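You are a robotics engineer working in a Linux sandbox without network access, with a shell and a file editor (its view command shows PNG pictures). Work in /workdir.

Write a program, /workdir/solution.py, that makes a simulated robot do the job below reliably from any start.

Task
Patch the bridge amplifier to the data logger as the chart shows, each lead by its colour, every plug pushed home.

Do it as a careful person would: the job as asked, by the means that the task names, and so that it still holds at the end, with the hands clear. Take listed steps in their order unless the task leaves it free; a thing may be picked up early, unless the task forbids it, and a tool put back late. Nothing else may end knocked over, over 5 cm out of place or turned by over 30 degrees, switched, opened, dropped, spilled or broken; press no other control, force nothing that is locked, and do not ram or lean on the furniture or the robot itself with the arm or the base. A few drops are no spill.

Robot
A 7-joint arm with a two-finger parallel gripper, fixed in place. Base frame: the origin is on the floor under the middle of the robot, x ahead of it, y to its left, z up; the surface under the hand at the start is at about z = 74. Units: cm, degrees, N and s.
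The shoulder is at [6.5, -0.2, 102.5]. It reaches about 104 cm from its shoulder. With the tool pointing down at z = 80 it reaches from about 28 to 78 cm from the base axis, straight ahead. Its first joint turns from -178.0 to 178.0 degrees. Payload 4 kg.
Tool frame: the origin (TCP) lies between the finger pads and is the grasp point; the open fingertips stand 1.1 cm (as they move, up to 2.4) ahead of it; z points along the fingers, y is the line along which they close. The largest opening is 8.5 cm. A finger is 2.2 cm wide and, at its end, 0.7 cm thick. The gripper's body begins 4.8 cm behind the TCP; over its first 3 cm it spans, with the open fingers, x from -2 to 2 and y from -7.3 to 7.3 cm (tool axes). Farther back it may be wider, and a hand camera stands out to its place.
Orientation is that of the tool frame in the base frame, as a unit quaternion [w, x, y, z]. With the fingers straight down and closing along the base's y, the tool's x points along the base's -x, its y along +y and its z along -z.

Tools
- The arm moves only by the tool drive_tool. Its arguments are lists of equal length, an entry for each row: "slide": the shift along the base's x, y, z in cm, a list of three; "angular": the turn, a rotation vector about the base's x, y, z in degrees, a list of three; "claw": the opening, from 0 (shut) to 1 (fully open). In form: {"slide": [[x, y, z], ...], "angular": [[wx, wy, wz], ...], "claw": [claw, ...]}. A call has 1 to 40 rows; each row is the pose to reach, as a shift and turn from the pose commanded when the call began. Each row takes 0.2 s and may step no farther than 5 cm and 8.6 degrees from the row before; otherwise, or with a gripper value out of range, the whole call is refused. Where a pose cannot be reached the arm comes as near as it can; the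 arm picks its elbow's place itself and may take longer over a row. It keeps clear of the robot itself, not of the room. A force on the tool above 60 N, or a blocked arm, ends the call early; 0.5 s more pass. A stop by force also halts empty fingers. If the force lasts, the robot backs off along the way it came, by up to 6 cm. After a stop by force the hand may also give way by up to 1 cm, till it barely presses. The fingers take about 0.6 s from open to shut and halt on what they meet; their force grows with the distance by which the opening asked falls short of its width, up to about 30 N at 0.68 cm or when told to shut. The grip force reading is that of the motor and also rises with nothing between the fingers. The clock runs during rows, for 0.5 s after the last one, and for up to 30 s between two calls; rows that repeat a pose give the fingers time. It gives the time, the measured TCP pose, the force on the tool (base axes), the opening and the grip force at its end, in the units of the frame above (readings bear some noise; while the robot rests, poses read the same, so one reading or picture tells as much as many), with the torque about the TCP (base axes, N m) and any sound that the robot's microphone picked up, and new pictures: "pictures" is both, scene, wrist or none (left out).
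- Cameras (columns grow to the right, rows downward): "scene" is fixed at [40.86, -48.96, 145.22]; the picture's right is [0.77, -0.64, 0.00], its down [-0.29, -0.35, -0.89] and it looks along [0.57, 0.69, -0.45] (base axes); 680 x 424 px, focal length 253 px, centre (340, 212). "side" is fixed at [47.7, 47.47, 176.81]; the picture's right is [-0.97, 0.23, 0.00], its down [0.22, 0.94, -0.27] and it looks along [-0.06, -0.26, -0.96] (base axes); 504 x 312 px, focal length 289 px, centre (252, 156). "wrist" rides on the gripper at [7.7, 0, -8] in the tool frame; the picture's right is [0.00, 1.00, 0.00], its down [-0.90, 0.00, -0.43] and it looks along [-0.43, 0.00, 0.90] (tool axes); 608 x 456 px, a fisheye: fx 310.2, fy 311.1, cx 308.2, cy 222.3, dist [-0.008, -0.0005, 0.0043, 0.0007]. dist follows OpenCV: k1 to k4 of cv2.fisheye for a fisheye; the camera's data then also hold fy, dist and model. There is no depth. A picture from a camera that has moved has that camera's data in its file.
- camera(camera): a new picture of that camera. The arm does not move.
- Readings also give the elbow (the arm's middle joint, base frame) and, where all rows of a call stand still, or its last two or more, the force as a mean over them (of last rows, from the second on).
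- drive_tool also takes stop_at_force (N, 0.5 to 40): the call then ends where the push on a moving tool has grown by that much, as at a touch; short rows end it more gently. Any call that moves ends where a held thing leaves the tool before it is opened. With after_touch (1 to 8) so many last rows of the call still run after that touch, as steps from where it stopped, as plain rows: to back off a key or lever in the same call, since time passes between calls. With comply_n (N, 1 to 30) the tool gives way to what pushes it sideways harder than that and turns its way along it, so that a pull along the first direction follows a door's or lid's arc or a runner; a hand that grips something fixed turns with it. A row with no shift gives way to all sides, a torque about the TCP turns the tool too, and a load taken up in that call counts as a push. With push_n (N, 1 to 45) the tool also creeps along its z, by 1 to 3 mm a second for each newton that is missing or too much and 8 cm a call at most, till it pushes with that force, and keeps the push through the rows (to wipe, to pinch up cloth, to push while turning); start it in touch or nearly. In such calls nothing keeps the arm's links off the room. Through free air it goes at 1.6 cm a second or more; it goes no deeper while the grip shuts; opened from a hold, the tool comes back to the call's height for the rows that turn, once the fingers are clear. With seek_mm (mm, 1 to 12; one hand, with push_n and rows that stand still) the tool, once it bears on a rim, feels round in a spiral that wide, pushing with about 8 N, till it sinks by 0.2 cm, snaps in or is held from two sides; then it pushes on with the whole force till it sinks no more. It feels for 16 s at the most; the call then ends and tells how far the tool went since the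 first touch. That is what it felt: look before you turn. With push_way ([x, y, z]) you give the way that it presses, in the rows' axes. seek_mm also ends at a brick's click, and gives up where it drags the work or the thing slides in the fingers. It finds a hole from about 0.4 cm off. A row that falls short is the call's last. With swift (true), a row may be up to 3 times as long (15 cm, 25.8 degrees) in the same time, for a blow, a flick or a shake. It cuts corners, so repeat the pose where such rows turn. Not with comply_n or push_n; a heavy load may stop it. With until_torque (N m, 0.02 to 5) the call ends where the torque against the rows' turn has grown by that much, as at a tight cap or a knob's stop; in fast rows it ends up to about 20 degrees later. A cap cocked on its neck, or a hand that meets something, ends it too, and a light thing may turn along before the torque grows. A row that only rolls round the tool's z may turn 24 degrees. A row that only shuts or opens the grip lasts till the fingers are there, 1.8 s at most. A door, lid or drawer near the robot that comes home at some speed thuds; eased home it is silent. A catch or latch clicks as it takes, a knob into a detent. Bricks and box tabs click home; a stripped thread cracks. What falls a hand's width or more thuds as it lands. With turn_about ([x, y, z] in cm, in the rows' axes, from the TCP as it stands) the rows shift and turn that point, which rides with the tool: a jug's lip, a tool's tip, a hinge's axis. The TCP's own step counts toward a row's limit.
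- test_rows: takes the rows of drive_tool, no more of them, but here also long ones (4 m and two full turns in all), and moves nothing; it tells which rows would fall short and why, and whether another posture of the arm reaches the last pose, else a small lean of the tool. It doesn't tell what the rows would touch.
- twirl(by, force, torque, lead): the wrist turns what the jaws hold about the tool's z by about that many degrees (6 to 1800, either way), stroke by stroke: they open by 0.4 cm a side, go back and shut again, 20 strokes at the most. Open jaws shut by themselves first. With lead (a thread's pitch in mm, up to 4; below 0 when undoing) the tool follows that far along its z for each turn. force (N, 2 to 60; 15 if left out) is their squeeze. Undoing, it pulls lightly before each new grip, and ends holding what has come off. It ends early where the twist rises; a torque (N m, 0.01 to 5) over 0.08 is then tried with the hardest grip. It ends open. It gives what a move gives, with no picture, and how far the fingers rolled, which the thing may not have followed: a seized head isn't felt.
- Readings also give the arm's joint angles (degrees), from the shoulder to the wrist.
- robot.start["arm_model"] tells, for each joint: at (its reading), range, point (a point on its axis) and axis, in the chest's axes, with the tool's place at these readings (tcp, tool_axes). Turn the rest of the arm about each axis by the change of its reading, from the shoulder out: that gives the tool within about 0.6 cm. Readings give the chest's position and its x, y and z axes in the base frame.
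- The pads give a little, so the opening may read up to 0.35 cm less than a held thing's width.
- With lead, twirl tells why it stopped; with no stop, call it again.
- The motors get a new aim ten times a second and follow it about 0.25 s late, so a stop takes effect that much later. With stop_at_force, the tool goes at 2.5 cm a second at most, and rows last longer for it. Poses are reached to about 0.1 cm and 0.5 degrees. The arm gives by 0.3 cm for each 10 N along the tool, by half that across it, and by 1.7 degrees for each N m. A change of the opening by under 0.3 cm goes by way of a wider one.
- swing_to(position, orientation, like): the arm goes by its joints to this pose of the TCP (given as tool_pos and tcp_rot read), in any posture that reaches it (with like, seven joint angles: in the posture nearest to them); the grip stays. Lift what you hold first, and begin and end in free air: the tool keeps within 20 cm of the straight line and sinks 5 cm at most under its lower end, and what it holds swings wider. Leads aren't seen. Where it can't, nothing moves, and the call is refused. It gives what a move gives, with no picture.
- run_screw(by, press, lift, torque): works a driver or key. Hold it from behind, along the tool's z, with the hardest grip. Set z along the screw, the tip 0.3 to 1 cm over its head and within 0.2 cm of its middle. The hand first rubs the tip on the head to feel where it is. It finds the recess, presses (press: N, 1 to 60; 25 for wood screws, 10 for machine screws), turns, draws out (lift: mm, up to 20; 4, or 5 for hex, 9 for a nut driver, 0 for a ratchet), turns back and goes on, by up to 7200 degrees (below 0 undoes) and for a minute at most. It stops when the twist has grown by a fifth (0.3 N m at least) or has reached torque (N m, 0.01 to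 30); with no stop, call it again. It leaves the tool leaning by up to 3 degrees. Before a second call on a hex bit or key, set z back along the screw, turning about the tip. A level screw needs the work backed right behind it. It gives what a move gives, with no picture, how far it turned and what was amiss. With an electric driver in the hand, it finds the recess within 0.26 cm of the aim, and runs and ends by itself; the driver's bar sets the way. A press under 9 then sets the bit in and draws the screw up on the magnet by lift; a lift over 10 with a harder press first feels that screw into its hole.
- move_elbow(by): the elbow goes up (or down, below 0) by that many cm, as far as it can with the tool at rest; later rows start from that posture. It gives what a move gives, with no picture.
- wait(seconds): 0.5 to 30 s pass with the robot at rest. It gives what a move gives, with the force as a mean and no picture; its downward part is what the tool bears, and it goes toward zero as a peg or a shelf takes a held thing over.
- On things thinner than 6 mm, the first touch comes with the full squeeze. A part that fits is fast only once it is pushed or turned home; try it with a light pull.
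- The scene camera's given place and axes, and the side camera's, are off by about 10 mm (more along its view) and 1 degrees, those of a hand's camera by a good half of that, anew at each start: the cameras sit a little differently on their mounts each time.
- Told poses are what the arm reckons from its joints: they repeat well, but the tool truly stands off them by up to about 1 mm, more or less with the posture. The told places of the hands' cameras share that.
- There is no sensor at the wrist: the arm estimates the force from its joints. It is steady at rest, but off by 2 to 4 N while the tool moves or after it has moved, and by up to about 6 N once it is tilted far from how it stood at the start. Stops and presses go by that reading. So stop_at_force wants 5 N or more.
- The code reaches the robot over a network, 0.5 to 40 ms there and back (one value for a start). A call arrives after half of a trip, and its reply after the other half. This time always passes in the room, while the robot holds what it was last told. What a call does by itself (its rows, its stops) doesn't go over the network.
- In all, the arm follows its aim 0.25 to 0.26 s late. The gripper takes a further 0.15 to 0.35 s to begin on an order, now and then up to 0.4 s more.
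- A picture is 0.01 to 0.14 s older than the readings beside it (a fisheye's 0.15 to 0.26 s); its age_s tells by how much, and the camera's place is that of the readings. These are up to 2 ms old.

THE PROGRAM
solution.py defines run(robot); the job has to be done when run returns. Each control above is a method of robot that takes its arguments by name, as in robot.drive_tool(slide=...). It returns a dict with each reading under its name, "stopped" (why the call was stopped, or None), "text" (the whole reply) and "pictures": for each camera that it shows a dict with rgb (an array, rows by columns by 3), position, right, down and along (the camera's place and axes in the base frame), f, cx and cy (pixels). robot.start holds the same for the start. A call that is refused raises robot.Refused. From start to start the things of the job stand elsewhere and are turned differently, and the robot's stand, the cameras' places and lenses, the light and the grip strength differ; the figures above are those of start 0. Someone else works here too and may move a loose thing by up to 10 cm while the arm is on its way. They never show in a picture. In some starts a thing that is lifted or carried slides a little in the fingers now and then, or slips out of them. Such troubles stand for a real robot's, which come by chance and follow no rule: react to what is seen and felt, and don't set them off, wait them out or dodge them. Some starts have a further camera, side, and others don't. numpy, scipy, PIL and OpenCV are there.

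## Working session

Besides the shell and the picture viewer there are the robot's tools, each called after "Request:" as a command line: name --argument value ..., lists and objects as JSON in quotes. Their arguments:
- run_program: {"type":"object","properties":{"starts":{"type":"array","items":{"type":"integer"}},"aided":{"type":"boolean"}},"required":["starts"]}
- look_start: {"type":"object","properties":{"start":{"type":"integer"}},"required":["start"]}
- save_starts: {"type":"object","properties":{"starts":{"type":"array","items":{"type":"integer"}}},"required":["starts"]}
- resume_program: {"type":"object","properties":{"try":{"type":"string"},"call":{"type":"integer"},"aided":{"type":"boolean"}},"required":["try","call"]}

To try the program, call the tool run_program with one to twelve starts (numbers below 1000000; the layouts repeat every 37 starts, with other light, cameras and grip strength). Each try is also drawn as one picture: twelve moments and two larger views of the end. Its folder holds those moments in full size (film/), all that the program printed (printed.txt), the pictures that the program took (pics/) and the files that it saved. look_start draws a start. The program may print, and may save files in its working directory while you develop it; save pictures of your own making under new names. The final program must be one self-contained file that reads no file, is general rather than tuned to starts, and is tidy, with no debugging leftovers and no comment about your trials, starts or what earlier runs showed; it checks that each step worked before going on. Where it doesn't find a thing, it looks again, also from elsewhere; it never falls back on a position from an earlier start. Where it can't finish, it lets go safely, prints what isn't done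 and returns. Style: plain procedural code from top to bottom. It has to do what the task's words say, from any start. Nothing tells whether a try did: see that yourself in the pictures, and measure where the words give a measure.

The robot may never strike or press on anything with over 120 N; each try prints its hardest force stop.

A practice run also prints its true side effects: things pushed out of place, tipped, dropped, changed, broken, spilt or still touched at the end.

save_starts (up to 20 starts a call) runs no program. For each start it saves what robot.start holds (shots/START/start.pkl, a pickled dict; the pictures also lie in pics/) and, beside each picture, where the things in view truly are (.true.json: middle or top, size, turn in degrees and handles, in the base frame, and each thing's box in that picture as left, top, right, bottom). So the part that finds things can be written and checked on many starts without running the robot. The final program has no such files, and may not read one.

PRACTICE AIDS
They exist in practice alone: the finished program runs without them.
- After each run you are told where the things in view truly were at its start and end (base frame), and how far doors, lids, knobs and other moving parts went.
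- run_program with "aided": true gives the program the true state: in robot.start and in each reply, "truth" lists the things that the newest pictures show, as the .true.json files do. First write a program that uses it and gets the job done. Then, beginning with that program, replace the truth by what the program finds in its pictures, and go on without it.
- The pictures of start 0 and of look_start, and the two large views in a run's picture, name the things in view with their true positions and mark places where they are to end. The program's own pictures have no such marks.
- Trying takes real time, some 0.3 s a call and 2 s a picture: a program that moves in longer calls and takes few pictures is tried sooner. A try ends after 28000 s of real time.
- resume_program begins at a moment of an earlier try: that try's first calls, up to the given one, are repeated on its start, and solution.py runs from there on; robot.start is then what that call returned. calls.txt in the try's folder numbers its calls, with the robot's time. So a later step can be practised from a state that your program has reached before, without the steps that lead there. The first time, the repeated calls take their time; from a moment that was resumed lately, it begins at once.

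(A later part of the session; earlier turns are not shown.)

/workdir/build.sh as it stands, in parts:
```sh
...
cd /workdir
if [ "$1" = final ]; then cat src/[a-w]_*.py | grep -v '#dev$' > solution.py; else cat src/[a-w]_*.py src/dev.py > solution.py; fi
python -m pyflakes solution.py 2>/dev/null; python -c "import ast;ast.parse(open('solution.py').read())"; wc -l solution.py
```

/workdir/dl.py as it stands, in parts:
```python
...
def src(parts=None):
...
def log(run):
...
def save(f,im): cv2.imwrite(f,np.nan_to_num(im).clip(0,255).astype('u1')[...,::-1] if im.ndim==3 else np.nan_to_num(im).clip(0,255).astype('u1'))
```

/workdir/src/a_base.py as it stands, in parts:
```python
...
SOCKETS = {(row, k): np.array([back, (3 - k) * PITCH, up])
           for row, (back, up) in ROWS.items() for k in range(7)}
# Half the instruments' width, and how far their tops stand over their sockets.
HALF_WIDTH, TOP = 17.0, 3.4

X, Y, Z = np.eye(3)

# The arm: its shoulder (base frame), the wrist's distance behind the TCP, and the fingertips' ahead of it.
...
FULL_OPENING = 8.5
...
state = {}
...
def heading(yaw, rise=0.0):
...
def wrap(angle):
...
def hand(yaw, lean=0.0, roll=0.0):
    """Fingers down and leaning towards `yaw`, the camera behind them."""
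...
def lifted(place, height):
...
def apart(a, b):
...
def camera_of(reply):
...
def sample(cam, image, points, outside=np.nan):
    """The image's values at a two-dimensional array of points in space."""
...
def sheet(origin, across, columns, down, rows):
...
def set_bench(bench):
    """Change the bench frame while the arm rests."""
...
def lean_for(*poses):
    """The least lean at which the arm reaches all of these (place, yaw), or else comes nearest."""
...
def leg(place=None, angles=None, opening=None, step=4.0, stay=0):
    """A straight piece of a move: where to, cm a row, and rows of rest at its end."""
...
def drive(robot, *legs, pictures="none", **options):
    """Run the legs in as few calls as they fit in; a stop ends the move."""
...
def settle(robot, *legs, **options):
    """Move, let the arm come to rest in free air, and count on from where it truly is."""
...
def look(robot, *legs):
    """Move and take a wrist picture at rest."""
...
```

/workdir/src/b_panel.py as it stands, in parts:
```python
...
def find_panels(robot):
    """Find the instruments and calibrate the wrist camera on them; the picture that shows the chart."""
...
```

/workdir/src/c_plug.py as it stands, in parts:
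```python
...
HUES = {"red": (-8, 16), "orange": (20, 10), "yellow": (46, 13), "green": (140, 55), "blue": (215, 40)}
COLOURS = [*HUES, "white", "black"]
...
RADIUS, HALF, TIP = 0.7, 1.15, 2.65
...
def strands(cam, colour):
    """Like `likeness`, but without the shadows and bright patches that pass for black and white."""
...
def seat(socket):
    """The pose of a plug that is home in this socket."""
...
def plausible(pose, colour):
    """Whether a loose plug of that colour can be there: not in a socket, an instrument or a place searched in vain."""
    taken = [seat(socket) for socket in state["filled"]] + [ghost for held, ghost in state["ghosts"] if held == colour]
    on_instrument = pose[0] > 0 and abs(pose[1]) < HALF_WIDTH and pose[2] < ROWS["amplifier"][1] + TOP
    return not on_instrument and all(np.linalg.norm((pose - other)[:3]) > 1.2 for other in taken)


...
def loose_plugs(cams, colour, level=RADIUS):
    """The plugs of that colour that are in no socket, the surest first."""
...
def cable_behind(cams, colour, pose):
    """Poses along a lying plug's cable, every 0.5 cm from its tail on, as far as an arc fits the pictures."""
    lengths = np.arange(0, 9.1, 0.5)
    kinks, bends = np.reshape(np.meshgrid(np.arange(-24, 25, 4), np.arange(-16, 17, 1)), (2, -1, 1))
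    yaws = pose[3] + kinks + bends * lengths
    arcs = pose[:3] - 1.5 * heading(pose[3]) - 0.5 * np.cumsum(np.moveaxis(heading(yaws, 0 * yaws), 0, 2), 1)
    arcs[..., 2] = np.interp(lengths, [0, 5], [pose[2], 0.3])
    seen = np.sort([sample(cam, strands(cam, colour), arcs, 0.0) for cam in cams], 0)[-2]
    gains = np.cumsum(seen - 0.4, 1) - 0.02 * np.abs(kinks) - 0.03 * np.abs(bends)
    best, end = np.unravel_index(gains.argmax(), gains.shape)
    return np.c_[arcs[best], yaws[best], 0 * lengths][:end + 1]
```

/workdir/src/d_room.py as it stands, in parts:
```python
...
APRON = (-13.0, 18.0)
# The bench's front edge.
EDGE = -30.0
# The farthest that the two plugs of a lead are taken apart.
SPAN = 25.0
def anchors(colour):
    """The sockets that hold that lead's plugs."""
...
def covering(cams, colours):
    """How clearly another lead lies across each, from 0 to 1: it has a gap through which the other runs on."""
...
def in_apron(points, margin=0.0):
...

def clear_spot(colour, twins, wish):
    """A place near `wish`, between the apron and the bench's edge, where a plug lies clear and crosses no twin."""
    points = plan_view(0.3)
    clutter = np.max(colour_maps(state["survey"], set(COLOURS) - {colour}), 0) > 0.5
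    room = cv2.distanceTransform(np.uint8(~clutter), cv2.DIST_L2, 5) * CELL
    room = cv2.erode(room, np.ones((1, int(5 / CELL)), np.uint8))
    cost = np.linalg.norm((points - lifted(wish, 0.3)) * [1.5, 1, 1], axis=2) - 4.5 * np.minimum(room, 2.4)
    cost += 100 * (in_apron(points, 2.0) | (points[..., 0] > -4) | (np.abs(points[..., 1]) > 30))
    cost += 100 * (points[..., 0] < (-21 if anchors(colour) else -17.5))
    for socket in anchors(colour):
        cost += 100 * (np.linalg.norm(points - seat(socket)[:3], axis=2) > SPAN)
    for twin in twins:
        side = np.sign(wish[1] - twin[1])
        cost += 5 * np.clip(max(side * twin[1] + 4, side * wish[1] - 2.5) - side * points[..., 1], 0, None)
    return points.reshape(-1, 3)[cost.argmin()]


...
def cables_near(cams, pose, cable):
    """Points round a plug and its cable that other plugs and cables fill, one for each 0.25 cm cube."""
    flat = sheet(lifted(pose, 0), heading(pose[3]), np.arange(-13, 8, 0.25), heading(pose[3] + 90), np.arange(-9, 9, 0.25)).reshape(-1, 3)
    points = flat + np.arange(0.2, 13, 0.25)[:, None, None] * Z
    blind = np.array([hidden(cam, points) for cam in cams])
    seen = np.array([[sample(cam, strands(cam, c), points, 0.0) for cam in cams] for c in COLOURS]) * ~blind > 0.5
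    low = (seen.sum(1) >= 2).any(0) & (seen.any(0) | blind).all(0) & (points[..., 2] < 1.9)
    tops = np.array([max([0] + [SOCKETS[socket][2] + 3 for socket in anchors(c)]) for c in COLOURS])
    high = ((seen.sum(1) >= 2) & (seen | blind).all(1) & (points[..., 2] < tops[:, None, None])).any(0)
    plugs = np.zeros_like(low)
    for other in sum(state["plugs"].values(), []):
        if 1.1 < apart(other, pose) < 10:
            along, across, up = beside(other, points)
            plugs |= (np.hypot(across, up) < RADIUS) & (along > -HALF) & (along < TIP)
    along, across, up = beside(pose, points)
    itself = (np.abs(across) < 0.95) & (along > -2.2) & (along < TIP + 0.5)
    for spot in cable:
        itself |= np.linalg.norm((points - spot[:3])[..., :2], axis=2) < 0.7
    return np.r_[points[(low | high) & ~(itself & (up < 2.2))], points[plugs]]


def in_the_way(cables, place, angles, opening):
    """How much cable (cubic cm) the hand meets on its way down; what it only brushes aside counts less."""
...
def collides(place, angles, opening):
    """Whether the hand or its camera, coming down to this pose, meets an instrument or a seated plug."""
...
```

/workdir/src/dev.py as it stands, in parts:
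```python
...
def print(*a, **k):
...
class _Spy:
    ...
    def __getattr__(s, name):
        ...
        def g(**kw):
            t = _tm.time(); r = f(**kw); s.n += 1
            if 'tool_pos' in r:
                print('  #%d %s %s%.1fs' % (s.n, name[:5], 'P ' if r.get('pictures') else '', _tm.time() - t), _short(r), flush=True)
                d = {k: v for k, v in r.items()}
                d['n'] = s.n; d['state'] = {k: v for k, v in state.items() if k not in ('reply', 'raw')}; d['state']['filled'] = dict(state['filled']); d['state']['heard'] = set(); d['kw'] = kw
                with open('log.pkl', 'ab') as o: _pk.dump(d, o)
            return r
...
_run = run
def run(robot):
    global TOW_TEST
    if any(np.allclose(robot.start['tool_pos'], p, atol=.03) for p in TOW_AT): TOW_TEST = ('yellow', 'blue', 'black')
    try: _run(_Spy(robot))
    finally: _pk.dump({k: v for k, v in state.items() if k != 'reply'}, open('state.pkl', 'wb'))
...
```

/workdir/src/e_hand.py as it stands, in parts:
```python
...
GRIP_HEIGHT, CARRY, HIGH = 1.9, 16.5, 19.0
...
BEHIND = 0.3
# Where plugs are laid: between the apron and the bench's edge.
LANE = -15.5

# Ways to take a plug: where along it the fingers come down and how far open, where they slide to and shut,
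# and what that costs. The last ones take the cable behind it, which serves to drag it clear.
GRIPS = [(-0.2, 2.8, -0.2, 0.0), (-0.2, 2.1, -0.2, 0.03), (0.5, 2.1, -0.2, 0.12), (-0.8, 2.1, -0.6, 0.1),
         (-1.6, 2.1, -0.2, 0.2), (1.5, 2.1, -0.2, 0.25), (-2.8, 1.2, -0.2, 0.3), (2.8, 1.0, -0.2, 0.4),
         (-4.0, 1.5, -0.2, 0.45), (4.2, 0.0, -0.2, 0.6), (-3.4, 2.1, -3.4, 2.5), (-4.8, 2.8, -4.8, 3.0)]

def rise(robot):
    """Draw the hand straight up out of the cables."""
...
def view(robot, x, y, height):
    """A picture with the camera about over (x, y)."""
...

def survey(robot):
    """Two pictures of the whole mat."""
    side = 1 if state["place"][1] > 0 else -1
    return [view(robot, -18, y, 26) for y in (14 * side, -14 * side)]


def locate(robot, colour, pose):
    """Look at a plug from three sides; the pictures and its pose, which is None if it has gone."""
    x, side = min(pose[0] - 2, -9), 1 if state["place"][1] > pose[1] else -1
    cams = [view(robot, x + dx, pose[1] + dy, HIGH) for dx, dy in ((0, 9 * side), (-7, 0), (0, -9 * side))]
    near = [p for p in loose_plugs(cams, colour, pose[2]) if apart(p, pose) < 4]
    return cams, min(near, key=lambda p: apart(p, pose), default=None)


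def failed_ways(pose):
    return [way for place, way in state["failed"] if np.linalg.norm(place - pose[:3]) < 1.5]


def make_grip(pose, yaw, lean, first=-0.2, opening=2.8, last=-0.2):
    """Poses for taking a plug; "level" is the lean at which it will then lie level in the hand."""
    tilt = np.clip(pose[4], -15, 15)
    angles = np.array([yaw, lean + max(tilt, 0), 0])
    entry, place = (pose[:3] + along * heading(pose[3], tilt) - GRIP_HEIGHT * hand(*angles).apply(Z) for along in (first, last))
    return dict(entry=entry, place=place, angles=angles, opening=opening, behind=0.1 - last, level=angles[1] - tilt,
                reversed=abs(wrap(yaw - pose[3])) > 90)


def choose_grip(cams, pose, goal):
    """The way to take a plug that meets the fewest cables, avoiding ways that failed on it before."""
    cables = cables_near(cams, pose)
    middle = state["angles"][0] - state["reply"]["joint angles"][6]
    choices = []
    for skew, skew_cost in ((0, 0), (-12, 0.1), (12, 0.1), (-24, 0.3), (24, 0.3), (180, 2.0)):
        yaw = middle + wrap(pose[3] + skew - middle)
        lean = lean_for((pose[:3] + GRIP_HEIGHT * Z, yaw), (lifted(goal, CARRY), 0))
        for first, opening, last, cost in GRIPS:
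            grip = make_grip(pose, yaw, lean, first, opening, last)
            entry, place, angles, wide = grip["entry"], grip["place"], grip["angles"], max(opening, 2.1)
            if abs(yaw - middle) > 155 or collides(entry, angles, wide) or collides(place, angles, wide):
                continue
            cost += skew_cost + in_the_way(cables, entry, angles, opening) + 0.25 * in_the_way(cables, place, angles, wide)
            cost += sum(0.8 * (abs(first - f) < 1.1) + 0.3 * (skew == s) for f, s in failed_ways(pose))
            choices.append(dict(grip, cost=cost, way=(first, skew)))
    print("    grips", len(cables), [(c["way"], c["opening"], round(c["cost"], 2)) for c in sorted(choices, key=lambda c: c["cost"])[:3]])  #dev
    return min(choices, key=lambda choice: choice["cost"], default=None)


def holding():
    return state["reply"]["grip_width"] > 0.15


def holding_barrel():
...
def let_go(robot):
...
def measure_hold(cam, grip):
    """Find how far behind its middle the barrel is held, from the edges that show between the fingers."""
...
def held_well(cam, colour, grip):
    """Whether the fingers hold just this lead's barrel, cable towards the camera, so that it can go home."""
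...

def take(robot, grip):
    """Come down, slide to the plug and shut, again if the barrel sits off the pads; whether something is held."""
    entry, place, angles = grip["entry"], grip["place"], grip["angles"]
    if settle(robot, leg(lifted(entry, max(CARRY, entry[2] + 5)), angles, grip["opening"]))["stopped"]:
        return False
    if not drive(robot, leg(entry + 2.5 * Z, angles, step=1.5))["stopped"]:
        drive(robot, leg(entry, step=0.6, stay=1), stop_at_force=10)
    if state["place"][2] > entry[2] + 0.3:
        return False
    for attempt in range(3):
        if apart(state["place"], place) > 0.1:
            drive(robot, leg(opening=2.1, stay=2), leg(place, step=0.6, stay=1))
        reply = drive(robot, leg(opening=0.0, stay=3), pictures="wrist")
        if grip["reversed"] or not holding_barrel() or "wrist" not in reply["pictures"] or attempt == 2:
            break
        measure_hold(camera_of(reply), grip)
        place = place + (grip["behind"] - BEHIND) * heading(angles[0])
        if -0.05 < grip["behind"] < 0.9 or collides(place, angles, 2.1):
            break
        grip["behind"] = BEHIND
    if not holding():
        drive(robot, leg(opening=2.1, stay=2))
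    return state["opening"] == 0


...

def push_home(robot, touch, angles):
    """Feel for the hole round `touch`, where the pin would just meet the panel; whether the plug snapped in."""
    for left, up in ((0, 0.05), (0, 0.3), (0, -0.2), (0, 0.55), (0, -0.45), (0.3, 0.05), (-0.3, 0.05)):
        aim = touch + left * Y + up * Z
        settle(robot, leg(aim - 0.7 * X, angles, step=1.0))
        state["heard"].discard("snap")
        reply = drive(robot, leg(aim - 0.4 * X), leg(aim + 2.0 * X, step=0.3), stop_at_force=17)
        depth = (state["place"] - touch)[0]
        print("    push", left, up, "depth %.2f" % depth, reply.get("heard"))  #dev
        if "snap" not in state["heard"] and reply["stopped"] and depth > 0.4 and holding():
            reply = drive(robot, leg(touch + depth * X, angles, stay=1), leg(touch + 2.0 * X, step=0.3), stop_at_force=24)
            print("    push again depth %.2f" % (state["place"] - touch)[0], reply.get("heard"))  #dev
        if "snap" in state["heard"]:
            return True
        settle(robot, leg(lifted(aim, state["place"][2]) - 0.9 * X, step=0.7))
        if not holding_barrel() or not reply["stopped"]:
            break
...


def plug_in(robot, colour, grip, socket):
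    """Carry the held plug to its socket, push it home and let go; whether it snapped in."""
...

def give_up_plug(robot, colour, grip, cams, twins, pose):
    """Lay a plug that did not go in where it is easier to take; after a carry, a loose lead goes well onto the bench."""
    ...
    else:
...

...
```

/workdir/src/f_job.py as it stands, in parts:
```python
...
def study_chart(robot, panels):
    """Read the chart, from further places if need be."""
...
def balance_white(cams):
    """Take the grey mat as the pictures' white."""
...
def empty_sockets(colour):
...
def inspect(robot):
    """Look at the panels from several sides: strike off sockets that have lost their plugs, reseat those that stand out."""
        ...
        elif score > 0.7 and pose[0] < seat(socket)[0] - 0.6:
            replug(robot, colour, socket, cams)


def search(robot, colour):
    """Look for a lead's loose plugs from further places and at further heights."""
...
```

```bash
cd /workdir; python - <<'E'
s=open('src/e_hand.py').read()
s=s.replace('''# Ways to take a plug: where along it the fingers come down and how far open, where they slide to and shut,
# and what that costs. The last ones take the cable behind it, which serves to drag it clear.''','''# Ways to take a plug: where along it the fingers come down and how far open, where they slide to and shut,
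# and what that costs.''')
s=s.replace(''', (-3.4, 2.1, -3.4, 2.5), (-4.8, 2.8, -4.8, 3.0)]''',''']
# What it costs to take the cable instead and drag the plug clear first.
DRAG_COST = 1.3''')
a=s.index('def survey'); b=s.index('def failed_ways')
s=s[:a]+'''def locate(robot, colour, pose):
    """Look at a plug from three sides; the pictures and its pose, which is None if it has gone."""
    x, side = min(pose[0] - 2, -9), 1 if state["place"][1] > pose[1] else -1
    cams = [view(robot, x + dx, pose[1] + dy, HIGH) for dx, dy in ((0, 9 * side), (-7, 0), (0, -9 * side))]
    state["plugs"][colour] = loose_plugs(cams, colour, pose[2])
    near = [p for p in state["plugs"][colour] if apart(p, pose) < 4]
    return cams, min(near, key=lambda p: apart(p, pose), default=None)


'''+s[b:]
a=s.index('def choose_grip'); b=s.index('def holding()')
s=s[:a]+'''def choose_grip(cams, colour, pose, goal):
    """The way to take a plug or its cable that meets the fewest others, avoiding ways that failed on it before."""
    cable = cable_behind(cams, colour, pose)
    cables = cables_near(cams, pose, cable)
    ways = [(pose, first, *rest, first) for first, *rest in GRIPS]
    ways += [(np.r_[lifted(spot, max(spot[2], 0.6)), spot[3:]], 0, 1.8, 0, DRAG_COST, -2 - 0.5 * k)
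             for k, spot in enumerate(cable[:-2]) if k in (4, 8, 12, 16)]
    middle = state["angles"][0] - state["reply"]["joint angles"][6]
    choices = []
    for skew, skew_cost in ((0, 0), (-12, 0.1), (12, 0.1), (-24, 0.3), (24, 0.3), (180, 2.0)):
        for spot, first, opening, last, cost, along in ways:
            yaw = middle + wrap(spot[3] + skew - middle)
            lean = lean_for((spot[:3] + GRIP_HEIGHT * Z, yaw), (lifted(goal, CARRY), 0))
            slack = 1.8 * abs(np.tan(np.radians(skew)))
            grip = make_grip(spot, yaw, lean, first, opening and opening + slack, last)
            entry, place, angles = grip["entry"], grip["place"], grip["angles"]
            grip["wide"] = max(opening, 2.1) + slack
            if abs(yaw - middle) > 155 or collides(entry, angles, grip["wide"]) or collides(place, angles, grip["wide"]):
                continue
            cost += skew_cost + in_the_way(cables, entry, angles, grip["opening"]) + 0.25 * in_the_way(cables, place, angles, grip["wide"])
            cost += sum(0.8 * (abs(along - a) < 1.1) + 0.3 * (skew == s) for a, s in failed_ways(pose))
            choices.append(dict(grip, cost=cost, way=(along, skew), by_cable=spot is not pose))
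    print("    grips", len(cable), [(c["way"], round(c["opening"], 1), round(c["cost"], 2)) for c in sorted(choices, key=lambda c: c["cost"])[:3]])  #dev
    return min(choices, key=lambda choice: choice["cost"], default=None)


'''+s[b:]
s=s.replace('''    return dict(entry=entry, place=place, angles=angles, opening=opening, behind=0.1 - last, level=angles[1] - tilt,
                reversed=abs(wrap(yaw - pose[3])) > 90)''','''    return dict(entry=entry, place=place, angles=angles, opening=opening, wide=2.1, behind=0.1 - last,
                level=angles[1] - tilt, reversed=abs(wrap(yaw - pose[3])) > 90)''')
a=s.index('def take(robot'); b=s.index('def push_home')
s=s[:a]+'''def come_down(robot, grip):
    """Lower the open fingers to the plug, nudging aside what they land on; whether they got there."""
    entry, angles, opening = grip["entry"], grip["angles"], grip["opening"]
    if settle(robot, leg(lifted(entry, max(CARRY, entry[2] + 5)), angles, opening))["stopped"]:
        return False
    if drive(robot, leg(entry + 2.5 * Z, angles, step=1.5))["stopped"]:
        return False
    drive(robot, leg(entry, step=0.6, stay=1), stop_at_force=10)
    if 0.3 < state["place"][2] - entry[2] < 1.6 and not collides(entry, angles, opening + 1.6):
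        print("    note nudge%.1f" % state["place"][2])  #dev
        drive(robot, leg(opening=opening + 1.6, stay=3), leg(lifted(entry, state["place"][2] + 0.2), angles), leg(opening=opening, stay=3))
        drive(robot, leg(entry, step=0.6, stay=1), stop_at_force=10)
    return state["place"][2] < entry[2] + 0.3


def take(robot, grip):
    """Come down, slide to the plug and shut, again if the barrel sits off the pads; whether something is held."""
    place, angles = grip["place"], grip["angles"]
    if not come_down(robot, grip):
        print("    note blocked%.1f" % state["place"][2])  #dev
        return False
    for attempt in range(3):
        if apart(state["place"], place) > 0.1:
            drive(robot, leg(opening=grip["wide"], stay=2), leg(place, step=0.6, stay=1))
        reply = drive(robot, leg(opening=0.0, stay=3), pictures="wrist")
        if grip["reversed"] or not holding_barrel() or "wrist" not in reply["pictures"] or attempt == 2:
            break
        measure_hold(camera_of(reply), grip)
        place = place + (grip["behind"] - BEHIND) * heading(angles[0])
        if -0.05 < grip["behind"] < 0.9 or collides(place, angles, 2.1):
            break
        grip["behind"] = BEHIND
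    if not holding():
        print("    note empty")  #dev
        drive(robot, leg(opening=2.1, stay=2))
    return state["opening"] == 0


def carry(robot, colour, to, angles):
    """Take the held plug up, round the front of the patched leads and over `to`; whether it is still held."""
    start, height = state["place"], CARRY
    front, y = min(start[0], -7) if in_apron(start) else APRON[0] - 3, start[1]
    for anchor in map(seat, anchors(colour)):
        height = min(CARRY, anchor[2] + GRIP_HEIGHT + np.sqrt(max(SPAN ** 2 - apart(anchor, start) ** 2, 4)))
        y = np.clip(y, anchor[1] - 15, anchor[1] + 15)
    stops = [(lifted(start, max(height, start[2] + 1)), state["angles"]), ([front, y, CARRY], state["angles"]),
             ([front, to[1], CARRY], angles), (lifted(to, CARRY), angles)]
    for attempt in range(2):
        if not drive(robot, *[leg(*stop, step=2.0) for stop in stops])["stopped"] or not holding():
            break
        stops = [(lifted(state["place"], CARRY), state["angles"]), stops[-1]]
    return holding() and apart(state["place"], to) < 1


def lay_down(robot, colour, grip, spot):
    """Put the held plug down at a spot on the mat, pointing at the instruments as far as the grip allows.

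    It stays low unless patched leads are in the way, since a lifted lead tends to lever itself off the bench.
    """
    yaw = 90 * np.sign(state["angles"][0]) if grip["reversed"] else np.clip(state["angles"][0], -20, 20)
    angles = np.array([yaw, grip["angles"][1], 0])
    spot = lifted(spot, RADIUS) - grip["behind"] * heading(yaw) - GRIP_HEIGHT * hand(*angles).apply(Z)
    if state["place"][2] > 8 or any(in_loop(other, place) for other in COLOURS if anchors(other) and other != colour
                                    for place in np.linspace(state["place"], spot, 10)):
        carry(robot, colour, spot, angles)
    else:
        drive(robot, leg(lifted(state["place"], spot[2] + 2.5), step=1.0), leg(spot + 2.5 * Z, angles, step=1.5))
    if holding() and apart(state["place"], spot) < 1:
        drive(robot, leg(spot + 2.5 * Z, step=2.0))
        drive(robot, leg(spot + 0.1 * Z, step=0.6), stop_at_force=8)
    let_go(robot)


def drag_out(robot, colour, pose, twins):
    """Draw a plug out of the apron by its held cable; if the lead's other end is seated, swing it out to the side."""
    wish, turn = drawn_back(pose), 0
    for anchor in map(seat, anchors(colour)):
        side = np.sign(pose[1] - anchor[1])
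        wish, turn = [LANE, anchor[1] + 17 * side], wrap(80 * side - pose[3])
    start = state["place"] + 0.4 * Z
    to = clear_spot(colour, twins, wish) + Rotation.from_euler("z", turn, degrees=True).apply(start - pose[:3])
    to = lifted([max(to[0], EDGE + 5), to[1]], start[2])
    back = np.array([max(to[0], start[0] - 5), *start[1:]])
    reply = drive(robot, leg(start), leg(back, step=0.5), leg(to, state["angles"] + [turn, 0, 0], step=0.5), stop_at_force=8)
    print("    note drag", to.round(0), bool(reply["stopped"]))  #dev
    let_go(robot)


'''+s[b:]
a=s.index('def give_up_plug')
s=s[:a]+'''def give_up_plug(robot, colour, grip, twins, pose):
    """Lay a plug that did not go in where it is easier to take; after a carry, a loose lead goes well onto the bench."""
    carried = state["place"][2] > 4.5 and not anchors(colour)
    wish = [-6, 23 * np.sign(pose[1])] if carried else [pose[0] if abs(pose[1]) > 20 else LANE, pose[1]]
    if holding():
        lay_down(robot, colour, grip, clear_spot(colour, [] if carried else twins, wish))
    else:
        let_go(robot)


def move_plug(robot, colour, pose, socket=None, wish=None):
    """Put a loose plug into a socket, or else lay it near `wish`; whether that worked."""
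    twins = [other for other in state["plugs"][colour] if other is not pose]
    close, seen = locate(robot, colour, pose)
    if seen is None:
        state["ghosts"].append((colour, pose))
        print("    note gone")  #dev
        return False
    grip = choose_grip(close, colour, seen, SOCKETS[socket] - 3 * X if socket else wish)
    state["failed"] += [(seen[:3], grip["way"])] if grip else 3 * [(seen[:3], (np.inf, None))]
    if grip is None or not take(robot, grip):
        rise(robot)
        return False
    if grip["by_cable"]:
        drag_out(robot, colour, seen, twins)
        return False
    if socket is None:
        lay_down(robot, colour, grip, clear_spot(colour, twins, wish))
    elif not (held_well(look(robot, leg(state["place"] + 1.5 * Z, step=0.7)), colour, grip) and plug_in(robot, colour, grip, socket)):
        give_up_plug(robot, colour, grip, twins, seen)
        return False
    state["failed"].pop()
    return True


def replug(robot, colour, socket, tow=False):
    """Pull a plug and push it home anew; with `tow`, first draw the lead's other end out to a clear spot by it."""
    pose = seat(socket)
    grip = make_grip(pose, 0, lean_for((pose[:3] + GRIP_HEIGHT * Z, 0)))
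    del state["filled"][socket]
    rise(robot)
    if not take(robot, grip) or not holding_barrel():
        state["filled"][socket] = colour
        state["heard"].add("pop")
        let_go(robot)
        return
    drive(robot, leg(state["place"] - 2.5 * X, step=0.3))
    state["heard"].discard("pop")
    if tow and holding():
        sides = [clear_spot(colour, [], [LANE, np.clip(pose[1] + side, -27, 27)]) for side in (17, -17)]
        spot = max(sides, key=lambda side: min(abs(side[1] - pose[1]), 15) + 0.2 * abs(side[1]))
        out = np.array([LANE, pose[1], CARRY])
        print("    note tow", spot.round(0))  #dev
        drive(robot, *[leg(place, step=2.0) for place in (lifted(state["place"], CARRY), out, lifted(spot - 3 * X, 34), out)])
    if not holding() or not plug_in(robot, colour, grip, socket):
        give_up_plug(robot, colour, grip, [], pose)
'''
open('src/e_hand.py','w').write(s)

s=open('src/d_room.py').read()
s=s.replace('''def clear_spot(''','''def in_loop(colour, place):
    """Whether a place is under the loop in which that lead stands once it is patched, or too near it for the hand."""
    ends = [SOCKETS[socket][1] for socket in state["chart"][colour]]
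    return place[0] > APRON[0] + 1 and min(ends) - 5.5 < place[1] < max(ends) + 5.5


def drawn_back(pose):
    """Where a plug comes to lie if it is drawn along its own line to the lane."""
    return [LANE, pose[1] + (LANE - pose[0]) * np.tan(np.radians(np.clip(pose[3], -25, 25)))]


def clear_spot(''')
s=s.replace('''# The bench's front edge.
EDGE = -30.0
''','''# The bench's front edge, and the lane between it and the apron in which plugs are laid.
EDGE, LANE = -30.0, -15.5
''')
open('src/d_room.py','w').write(s)
s=open('src/e_hand.py').read()
s=s.replace('''# Where plugs are laid: between the apron and the bench's edge.
LANE = -15.5
''','')
open('src/e_hand.py','w').write(s)

s=open('src/f_job.py').read()
s=s.replace("replug(robot, colour, socket, cams)","replug(robot, colour, socket)")
a=s.index('def search(')
s=s[:a]+'''def survey(robot):
    """Look over the whole mat and note where the loose plugs lie."""
    side = 1 if state["place"][1] > 0 else -1
    cams = state["survey"] = [view(robot, x, y * side, 26) for x, y in ((-18, 14), (-27, 0), (-18, -14))]
    if "white" not in state:
        balance_white(cams)
    state["plugs"] = {colour: loose_plugs(cams, colour) for colour in COLOURS if empty_sockets(colour)}


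def search(robot, colour):
    """Look for a lead's missing plugs from further places and at further heights."""
    found = state["plugs"][colour]
    near = found[0][1] if found else SOCKETS[state["chart"][colour][0]][1]
    for y in sorted((0, 22, -22), key=lambda y: abs(y - near))[:1 if found else 3]:
        cams = [view(robot, x, y + dy, 23) for x, dy in ((-10, 8), (-24, 0), (-10, -8))]
        for level in (RADIUS,) if found else (RADIUS, 4.0, 7.5):
            found = max(found, loose_plugs(cams, colour, level), key=len)
            if len(found) == len(empty_sockets(colour)):
                return found
    state["ghosts"] = [ghost for ghost in state["ghosts"] if ghost[0] != colour]
    return found


def astray(colour):
    """The plugs to move before that lead is begun: others that lie where its loop will stand, and any near the edge."""
    return [(other, pose) for other, poses in state["plugs"].items() for pose in poses
            if state["cleared"][other] < 4 and (pose[0] < EDGE + 7 or other != colour and in_loop(colour, pose))]


def pair_up(colour):
    """A loose lead's plugs in the order of use, and where the second must be laid first, if it must.

    A lead's bend springs shut, so the second plug follows the first into the apron unless it lies well out to its own side.
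    """
    y, plugs = SOCKETS[state["chart"][colour][0]][1], state["plugs"][colour]
    if len(plugs) == 1:
        return plugs[0], plugs[0], [LANE, plugs[0][1] + 8 * np.sign(y - plugs[0][1])]
    left = np.sign(np.cross(heading(plugs[0][3]) + heading(plugs[1][3]), plugs[1][:3] - plugs[0][:3])[2])
    first, second, side = max((*plugs, left), (*plugs[::-1], -left), key=lambda way: way[2] * (way[1][1] - y))
    out = side * (second[1] - y)
    ready = out > (12 if abs(second[1]) < 20 else 8) and apart(first, second) > 3 and abs(first[3]) < 75
    return first, second, None if ready else [LANE, y + side * max(16, out + 5)]


def next_lead(covered):
    """A lead that is half done; else one that lies on top and near the middle, and needs few moves."""
    def cost(colour):
        total = 0.5 * state["setbacks"][colour] + 3 * covered[colour]
        if anchors(colour):
            return total - 6
        if not state["plugs"][colour]:
            return total + 2
        overhang = ("amplifier", state["chart"][colour][1][1]) not in state["filled"]
        return (total + 0.3 * overhang + 0.6 * len({other for other, _ in astray(colour)})
                + 0.8 * (pair_up(colour)[2] is not None) + 0.05 * min(abs(pose[1]) for pose in state["plugs"][colour]))

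    print("    order", {c: (round(cost(c), 1), round(covered[c], 1)) for c in covered})  #dev
    return min(covered, key=cost)


def begin_lead(robot, colour, covered):
    """Make room for a loose lead, spread it, or plug it into the amplifier, whichever is due; whether that worked."""
    for other, pose in sorted(astray(colour), key=lambda stray: covered[stray[0]] - 0.01 * stray[1][0])[:1]:
        state["cleared"][other] += 1
        print("clear", other, pose.round(1))  #dev
        return move_plug(robot, other, pose, wish=drawn_back(pose))
    first, second, wish = pair_up(colour)
    spreading = wish is not None and state["spread"][colour] < 3
    pose, other = (second, first) if spreading else (first, second)
    print("job", colour, "S" if spreading else empty_sockets(colour)[0], [p.round(1) for p in (pose, other)])  #dev
    if len(failed_ways(pose)) >= max(3, len(failed_ways(other)) + 1):
        return move_plug(robot, colour, other, wish=[LANE, other[1] + 7 * np.sign(other[1] - pose[1])])
    if spreading:
        state["spread"][colour] += 1
        return move_plug(robot, colour, pose, wish=wish)
    return move_plug(robot, colour, pose, empty_sockets(colour)[0])


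def finish_lead(robot, colour):
    """Plug in a lead's loose end, or tow it out if it cannot be taken; whether it went in."""
    plugs = state["plugs"][colour]
    print("job", colour, empty_sockets(colour)[0], [p.round(1) for p in plugs])  #dev
    if plugs and len(failed_ways(plugs[0])) < 3:
        return move_plug(robot, colour, plugs[0], empty_sockets(colour)[0])
    replug(robot, colour, anchors(colour)[0], tow=True)
    return False


def patch(robot):
    """Work step by step, each from a fresh look, until a look at the panels finds every plug in place."""
    for _ in range(90):
        if "pop" in state["heard"] or len(state["filled"]) == len(SOCKETS):
            inspect(robot)
        if len(state["filled"]) == len(SOCKETS):
            return
        survey(robot)
        covered = covering(state["survey"], list(state["plugs"]))
        colour = next_lead(covered)
        if len(state["plugs"][colour]) < len(empty_sockets(colour)):
            state["plugs"][colour] = search(robot, colour)
            print("    note search%d" % len(state["plugs"][colour]))  #dev
        if anchors(colour):
            state["setbacks"][colour] += not finish_lead(robot, colour)
        elif state["plugs"][colour]:
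            state["setbacks"][colour] += not begin_lead(robot, colour, covered)
        elif state["setbacks"][colour] > 12:
            return
        else:
            state["setbacks"][colour] += 4


def run(robot):
    state.clear()
    state.update(reply=robot.start, mount=np.zeros(6), opening=FULL_OPENING, filled={}, failed=[], ghosts=[], heard=set())
    state.update({tally: dict.fromkeys(COLOURS, 0) for tally in ("setbacks", "cleared", "spread")})
    state["raw"] = ()  #dev
    set_bench(np.zeros(4))
    panels = find_panels(robot)
    if panels is None:
        print("not done: the amplifier and the logger were not found")
        return
    state["chart"] = study_chart(robot, panels)
    if state["chart"] is None:
        print("not done: the chart could not be read")
        return
    patch(robot)
    rise(robot)
    settle(robot, leg([-12, 0, 26], [0, 10, 0], FULL_OPENING))
    missing = [f"{colour} in {row} socket {k + 1}" for colour in COLOURS for row, k in empty_sockets(colour)]
    print("not done: " + ", ".join(missing) if missing else "all seven leads are patched")
'''
open('src/f_job.py','w').write(s)

s=open('src/dev.py').read()
s=s[:s.index('def run(robot):')]+'''def run(robot):
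    try: _run(_Spy(robot))
    finally: _pk.dump({k: v for k, v in state.items() if k not in ('reply', 'survey')}, open('state.pkl', 'wb'))
'''
s=s.replace("if k not in ('reply', 'raw')}","if k not in ('reply', 'raw', 'survey')}")
open('src/dev.py','w').write(s)
E
cat t35.py; cat build.sh
```

```text
from dl import *
import time
m=src(); m.print=lambda *a,**k:None; S=pickle.load(open('sv.pkl','rb'))
for r,L in list(S.items())[::3]:
    m.state.update(filled={},ghosts=[],failed=[],raw=()); m.balance_white(L); t=time.time()
    cov=m.covering(L,m.COLOURS); P={c:m.loose_plugs(L,c) for c in m.COLOURS}
    print(r,{c:round(float(v),1) for c,v in cov.items() if v>0},''.join(str(len(P[c])) for c in m.COLOURS),m.clear_spot(L,'green',P['green'][1:],[-15.5,P['green'][0][1]]),'%.1f'%(time.time()-t))
D=pickle.load(open('ih.pkl','rb')); bad=[]
for r in ('011_start0','011_start25'):
  C=cams(m,r); m.state.update(heard=set())
  for d in D:
    if d['run']==r:
        m.state.update(reply=C[d['n']]['reply'],angles=np.zeros(3)); g=dict(reversed=False,level=d['angles'][1],behind=.3)
        if not m.held_well(d['cam'],d['colour'],g): bad.append((r,d['n'],d['colour'],round(g['behind'],2),d['width']))
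print(bad)
#!/bin/sh
cd /workdir
if [ "$1" = final ]; then cat src/[a-w]_*.py | grep -v '#dev$' > solution.py; else cat src/[a-w]_*.py src/dev.py > solution.py; fi
python -m pyflakes solution.py 2>/dev/null; python -c "import ast;ast.parse(open('solution.py').read())"; wc -l solution.py
```

```bash
cd /workdir; python - <<'E'
s=open('src/e_hand.py').read()
a=s.index('def lay_down'); b=s.index('def drag_out')
s=s[:a]+'''def lay_down(robot, colour, grip, twins, wish):
    """Put the held plug down at a clear spot near `wish`, pointing at the instruments as far as the grip allows.

    A loose lead that has been lifted tends to lever itself over the edge, so that one goes well onto the bench.
    """
    def under_loop(place):
        return any(in_loop(other, place) for other in COLOURS if other != colour and anchors(other))

    start = state["place"]
    high = start[2] > 5 or under_loop(start)
    if high and not anchors(colour):
        twins, wish = [], [-6, 23 * np.sign(wish[1])]
    yaw = 90 * np.sign(state["angles"][0]) if grip["reversed"] else np.clip(state["angles"][0], -20, 20)
    angles = np.array([yaw, grip["angles"][1], 0])
    spot = lifted(clear_spot(colour, twins, wish), RADIUS) - grip["behind"] * heading(yaw) - GRIP_HEIGHT * hand(*angles).apply(Z)
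    if high:
        carry(robot, colour, spot, angles)
    else:
        corner = [min(spot[0], LANE), start[1]] if any(map(under_loop, np.linspace(start, spot, 10))) else start
        drive(robot, *[leg(lifted(place, spot[2] + 2.5), step=1.2) for place in (start, corner)], leg(spot + 2.5 * Z, angles, step=1.5))
    if holding() and apart(state["place"], spot) < 1:
        drive(robot, leg(spot + 2.5 * Z, step=2.0))
        drive(robot, leg(spot + 0.1 * Z, step=0.6), stop_at_force=8)
    let_go(robot)


'''+s[b:]
a=s.index('def give_up_plug'); b=s.index('def move_plug')
s=s[:a]+'''def give_up_plug(robot, colour, grip, twins, pose):
    """Lay a plug that did not go in where it is easier to take."""
    if holding():
        lay_down(robot, colour, grip, twins, [pose[0] if abs(pose[1]) > 20 else LANE, pose[1]])
    else:
        let_go(robot)


'''+s[b:]
s=s.replace("lay_down(robot, colour, grip, clear_spot(colour, twins, wish))","lay_down(robot, colour, grip, twins, wish)")
s=s.replace("[-6, 23 * np.sign(wish[1])]","[-6, 23 if wish[1] > 0 else -23]")
open('src/e_hand.py','w').write(s)
E
./build.sh; cat > t40.py <<'E'
from dl import *
import time
m=src(); m.print=lambda *a,**k: print(*a) if 'grips' in a[0] else None
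out=[]
for a in sys.argv[1:]:
    r,n,col=a.split(':'); n=int(n); C=cams(m,r); L={d['n']:d for d in log(r)}
    ks=[k for k in C if k>n][:3]; cs=[C[k] for k in ks]
    m.state.update(L[ks[-1]]['state'],failed=[],ghosts=[],raw=(),reply=L[ks[-1]])
    m.state['survey']=[C[n-1],C[n]]; t=time.time()
    m.state['plugs']={c:m.loose_plugs(m.state['survey'],c) for c in m.COLOURS if m.empty_sockets(c)}; t1=time.time()
    P=m.state['plugs'][col]=m.loose_plugs(cs,col); p=min(P,key=lambda p:abs(p[1]-cs[1]['place'][1]))
    t2=time.time(); g=m.choose_grip(cs,col,p,np.array([-3,0,10.])); print(a,p,'%.1f %.1f %.1f'%(t1-t,t2-t1,time.time()-t2))
    cab=m.cable_behind(cs,col,p); c=cs[1]; cell=.08;R=12; o=m.lifted(p,.5)-4*m.X
    im=(m.sample(c,c['rgb'].astype('f4'),m.sheet(o,-m.Y,np.arange(-R,R,cell),-m.X,np.arange(-R,R,cell)),0.)*120/np.median(c['rgb'][:200])).clip(0,255).astype('u1')
    px=lambda Q:np.int32((R-(Q-o)[...,1::-1])/cell)
    for q in cab: cv2.circle(im,px(q[:3]),1,(255,0,255))
    if g:
      w=g['opening'];ang=g['angles']
      for s in (-1,1):
        Q=g['entry']+np.array([u*m.heading(ang[0])+s*v*m.heading(ang[0]+90) for u,v in ((-1.1,w/2),(1.1,w/2),(1.1,w/2+.7),(-1.1,w/2+.7))])
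        cv2.polylines(im,[px(Q)],True,(0,255,255))
    out.append(im)
n=min(5,len(out))
while len(out)%n: out.append(out[0]*0)
save('v/a.png',np.vstack([np.hstack(out[i:i+n]) for i in range(0,len(out),n)]))
E
python t40.py 012_start19:247:orange 012_start11:168:orange 012_start19:312:white 012_start19:421:black 012_start8:339:red 012_start20:158:orange 012_start19:71:green 012_start19:87:green 012_start9:76:yellow 012_start19:780:white
```

```text
1243 solution.py
    grips 11 [((-6.0, 0), np.float64(1.8), np.float64(3.05)), ((-6.0, -12), np.float64(2.2), np.float64(3.31)), ((-6.0, -24), np.float64(2.6), np.float64(3.52))]
012_start19:247:orange [-4.34 -2.99  0.7   2.23  0.  ] 3.0 1.0 1.1Traceback (most recent call last):
  File "/workdir/t40.py", line 9, in <module>
    m.state['survey']=[C[n-1],C[n]]; t=time.time()
                       ~^^^^^
KeyError: 167
```

View /workdir/v/a.png

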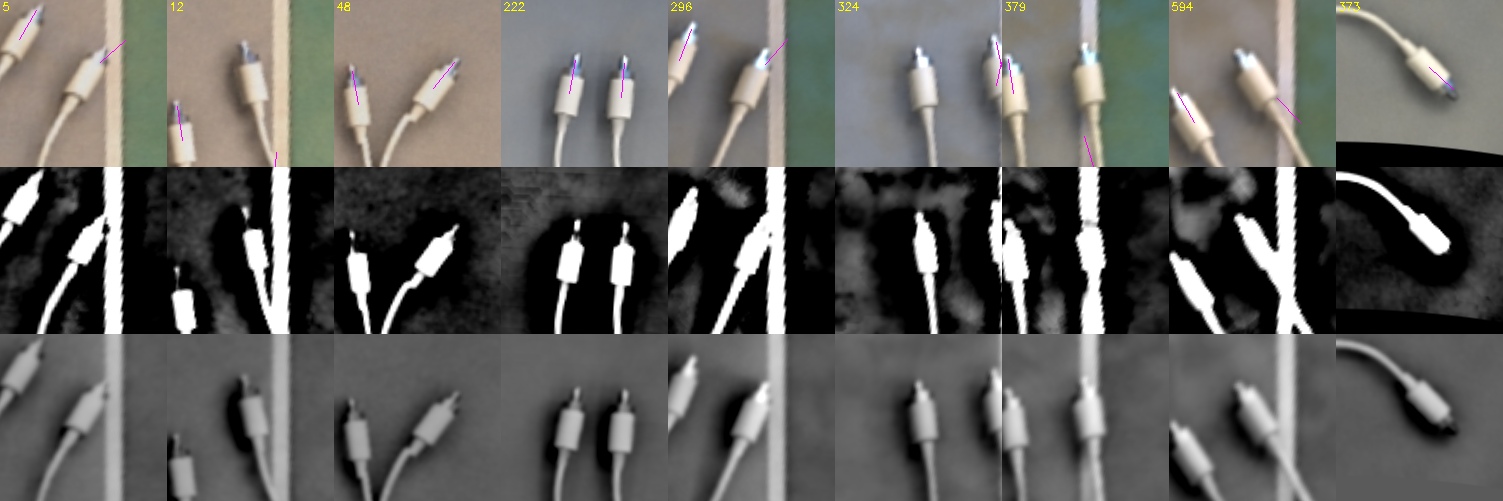

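```bash
cd /workdir; python - <<'E'
s=open('t40.py').read()
s=s.replace("    ks=[k for","    n=min((k for k in C if k>=n and abs(C[k]['reply']['tool_pos'][2]-100)<.4 and k-1 in C and abs(C[k-1]['reply']['tool_pos'][2]-100)<.4))\n    ks=[k for")
open('t40.py','w').write(s)
E
python t40.py 012_start19:247:orange 012_start11:160:orange 012_start19:312:white 012_start19:421:black 012_start8:330:red 012_start20:150:orange 012_start19:71:green 012_start19:87:green 012_start9:76:yellow 012_start19:780:white 2>&1 | sed 's/np.float64//g'
```

```text
    grips 11 [((-6.0, 0), (1.8), (3.05)), ((-6.0, -12), (2.2), (3.31)), ((-6.0, -24), (2.6), (3.52))]
012_start19:247:orange [-4.34 -2.99  0.7   2.23  0.  ] 2.5 1.1 1.1
    grips 17 [((-8.0, 0), (1.8), (2.36)), ((-8.0, 12), (2.2), (2.44)), ((-8.0, 24), (2.6), (2.56))]
012_start11:160:orange [-2.   -5.64  0.7  40.39  0.  ] 3.7 1.1 1.0
    grips 11 []
012_start19:312:white [-2.2  -3.32  0.95 32.88  1.7 ] 2.4 1.0 0.9
    grips 1 [((-0.2, 0), (2.8), (0.0)), ((-0.2, 0), (2.1), (0.03)), ((-0.8, 0), (2.1), (0.1))]
012_start19:421:black [-31.32   1.88   0.7   82.56   0.  ] 3.8 1.2 0.9
    grips 19 [((-10.0, -24), (2.6), (2.0)), ((-10.0, -12), (2.2), (2.03)), ((-10.0, 0), (1.8), (2.08))]
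012_start8:330:red [ -6.3    6.97   0.7  -69.67   0.  ] 0.7 1.0 1.1
    grips 18 [((1.5, 0), (2.1), (0.81)), ((-1.6, -12), (2.5), (0.9)), ((1.5, 12), (2.5), (0.9))]
012_start20:150:orange [-8.66  5.72  0.7  53.57  0.  ] 4.0 1.0 1.0
    grips 15 [((-0.2, 0), (2.8), (0.0)), ((-0.2, 0), (2.1), (0.03)), ((-0.8, 0), (2.1), (0.1))]
012_start19:71:green [-13.68  -6.13   0.7  -11.84   0.  ] 6.0 1.1 1.1
    grips 19 [((1.5, 0), (2.1), (0.38)), ((-1.6, 0), (2.1), (0.48)), ((1.5, 12), (2.5), (0.48))]
012_start19:87:green [-17.    -4.42   0.7  -87.9    0.  ] 5.9 1.4 1.4
    grips 17 [((-0.2, 0), (2.1), (0.11)), ((-0.8, 0), (2.1), (0.16)), ((0.5, 0), (2.1), (0.22))]
012_start9:76:yellow [-13.27  -2.81   0.7   -1.25   0.  ] 5.0 1.2 1.2
    grips 14 [((-4.0, -12), (1.9), (1.17)), ((-4.0, 0), (1.5), (1.2)), ((-4.0, 12), (1.9), (1.25))]
012_start19:780:white [-12.75   8.28   0.7   39.25   0.  ] 0.9 1.3 1.1
```

View /workdir/v/a.png

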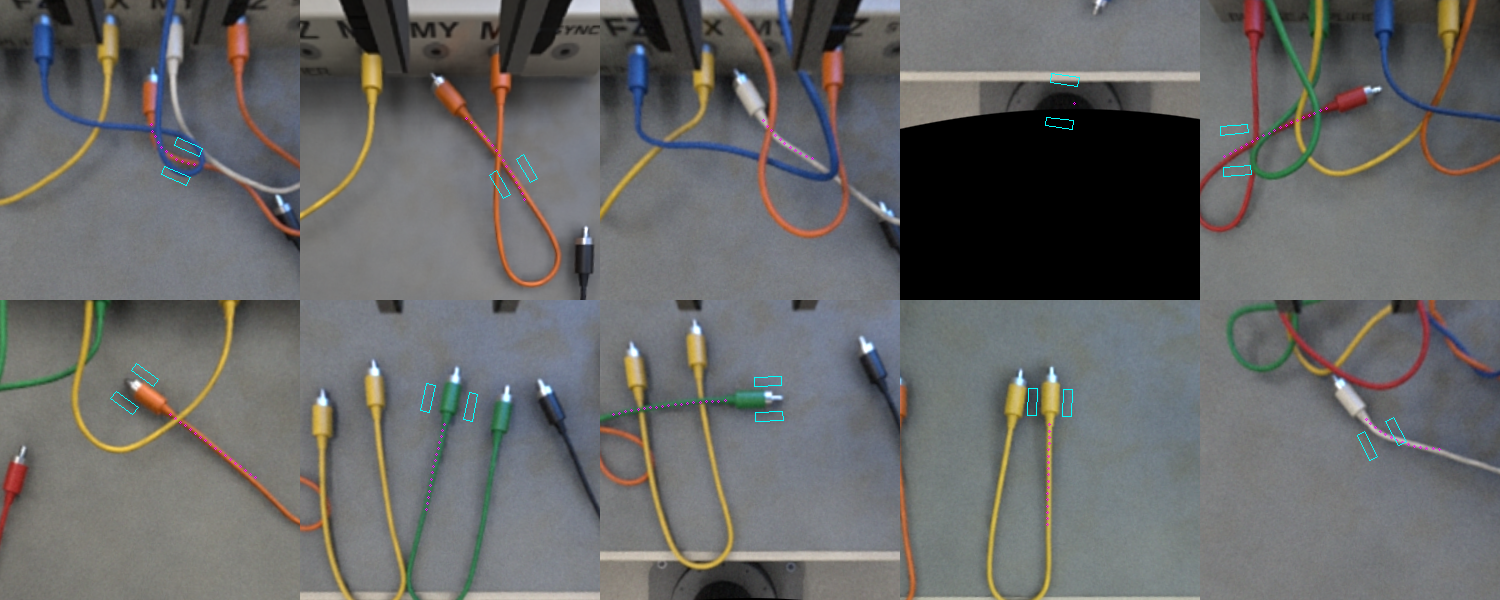

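```bash
cd /workdir; python - <<'E'
s=open('src/c_plug.py').read()
s=s.replace('''    return not on_instrument and all(''','''    return not on_instrument and pose[0] > EDGE + (colour not in HUES) and all(''')
s=s.replace("lengths = np.arange(0, 9.1, 0.5)","lengths = np.arange(0, 12.1, 0.5)")
s=s.replace('''    seen = np.sort([sample(cam, strands(cam, colour), arcs, 0.0) for cam in cams], 0)[-2]
''','''    shown = [np.max([strands(cam, other) * (1 if other == colour else 0.35) for other in COLOURS], 0) for cam in cams]
    seen = np.sort([sample(cam, like, arcs, 0.0) for cam, like in zip(cams, shown)], 0)[-2]
''')
s=s.replace("np.arange(-16, 17, 1))","np.arange(-16, 17, 0.5))").replace("np.arange(-24, 25, 4), np.arange(-16","np.arange(-24, 25, 3), np.arange(-16")
open('src/c_plug.py','w').write(s)
s=open('src/a_base.py').read()
s=s.replace('''HALF_WIDTH, TOP = 17.0, 3.4
''','''HALF_WIDTH, TOP = 17.0, 3.4
# The bench's front edge.
EDGE = -30.0
''')
open('src/a_base.py','w').write(s)
s=open('src/d_room.py').read()
s=s.replace('''# The bench's front edge, and the lane between it and the apron in which plugs are laid.
EDGE, LANE = -30.0, -15.5
''','''# Plugs are laid in a lane between the apron and the bench's edge.
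LANE = -15.5
''')
a=s.index('def in_loop'); b=s.index('def drawn_back')
s=s[:a]+'''def in_loop(colour, place, margin=5.5):
    """Whether a place is under the loop in which that lead stands once it is patched, or that near beside it."""
    ends = [SOCKETS[socket][1] for socket in state["chart"][colour]]
    return place[0] > APRON[0] + 1 and min(ends) - margin < place[1] < max(ends) + margin


def under_others(colour, place, margin=5.5):
    """Whether a place is under a patched lead of another colour."""
    return any(in_loop(other, place, margin) for other in COLOURS if other != colour and anchors(other))


'''+s[b:]
s=s.replace("np.arange(-13, 8, 0.25)","np.arange(-16, 8, 0.25)")
open('src/d_room.py','w').write(s)
s=open('src/e_hand.py').read()
s=s.replace('''    def under_loop(place):
        return any(in_loop(other, place) for other in COLOURS if other != colour and anchors(other))

''','')
s=s.replace("high = start[2] > 5 or under_loop(start)","high = start[2] > 5 or under_others(colour, start, 3.5)")
s=s.replace('''        corner = [min(spot[0], LANE), start[1]] if any(map(under_loop, np.linspace(start, spot, 10))) else start
''','''        crossing = any(under_others(colour, place) for place in np.linspace(start, spot, 10))
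        corner = [min(spot[0], LANE), start[1]] if crossing else start
''')
s=s.replace("if k in (4, 8, 12, 16)]","if k in range(4, 25, 3)]")
s=s.replace('''            cost += sum(0.8 *''','''            cost += 1.5 * under_others(colour, spot, 2.5)
            cost += sum(0.8 *''')
s=s.replace("side = np.sign(pose[1] - anchor[1])\n        wish, turn","side = np.sign(state[\"place\"][1] - anchor[1])\n        wish, turn")
open('src/e_hand.py','w').write(s)
E
python t40.py 012_start19:247:orange 012_start11:160:orange 012_start19:312:white 012_start19:421:black 012_start8:330:red 012_start20:150:orange 011_start12:230:red 011_start1:455:red 011_start18:380:yellow 012_start19:780:white 2>&1 | sed 's/np.float64//g'
```

```text
    grips 11 [((-5.5, 0), (1.8), (4.43)), ((-5.5, -12), (2.2), (4.77)), ((-5.5, -24), (2.6), (4.92))]
012_start19:247:orange [-4.34 -2.99  0.7   2.23  0.  ] 4.0 1.7 1.7
    grips 25 [((-10.0, 0), (1.8), (1.3)), ((-11.5, 0), (1.8), (1.3)), ((-13.0, 0), (1.8), (1.3))]
012_start11:160:orange [-2.   -5.64  0.7  40.39  0.  ] 5.1 1.1 1.6
    grips 11 []
012_start19:312:white [-2.2  -3.32  0.95 32.88  1.7 ] 3.3 1.4 1.4
    grips 3 []
012_start19:421:black [ -2.38  -7.27   3.55 152.93  10.56] 5.0 2.9 1.2
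    grips 25 [((-13.0, 0), (1.8), (1.3)), ((-11.5, 0), (1.8), (1.38)), ((-13.0, -12), (2.2), (1.4))]
012_start8:330:red [ -6.3    6.97   0.7  -69.67   0.  ] 1.0 1.2 1.3
    grips 25 [((-7.0, 0), (1.8), (1.3)), ((-8.5, 0), (1.8), (1.3)), ((-10.0, 0), (1.8), (1.3))]
012_start20:150:orange [-8.66  5.72  0.7  53.57  0.  ] 3.9 1.1 1.3
    grips 25 [((-13.0, 0), (1.8), (1.3)), ((-11.5, 0), (1.8), (1.31)), ((-4.0, 0), (1.8), (1.33))]
011_start12:230:red [-2.58 17.22  0.7  -7.44  0.  ] 2.4 1.1 1.3
    grips 25 []
011_start1:455:red [-1.45 16.53  0.7  76.28  0.  ] 3.7 1.1 1.3
    grips 25 [((-13.0, 0), (1.8), (1.3)), ((-11.5, 0), (1.8), (1.36)), ((-10.0, 0), (1.8), (1.39))]
011_start18:380:yellow [ -4.66  -6.74   0.7  -36.59   0.  ] 1.6 1.1 1.3
    grips 15 [((-4.0, -12), (1.9), (1.17)), ((-4.0, 0), (1.5), (1.2)), ((-4.0, 12), (1.9), (1.25))]
012_start19:780:white [-12.75   8.28   0.7   39.25   0.  ] 0.8 1.2 1.3
```

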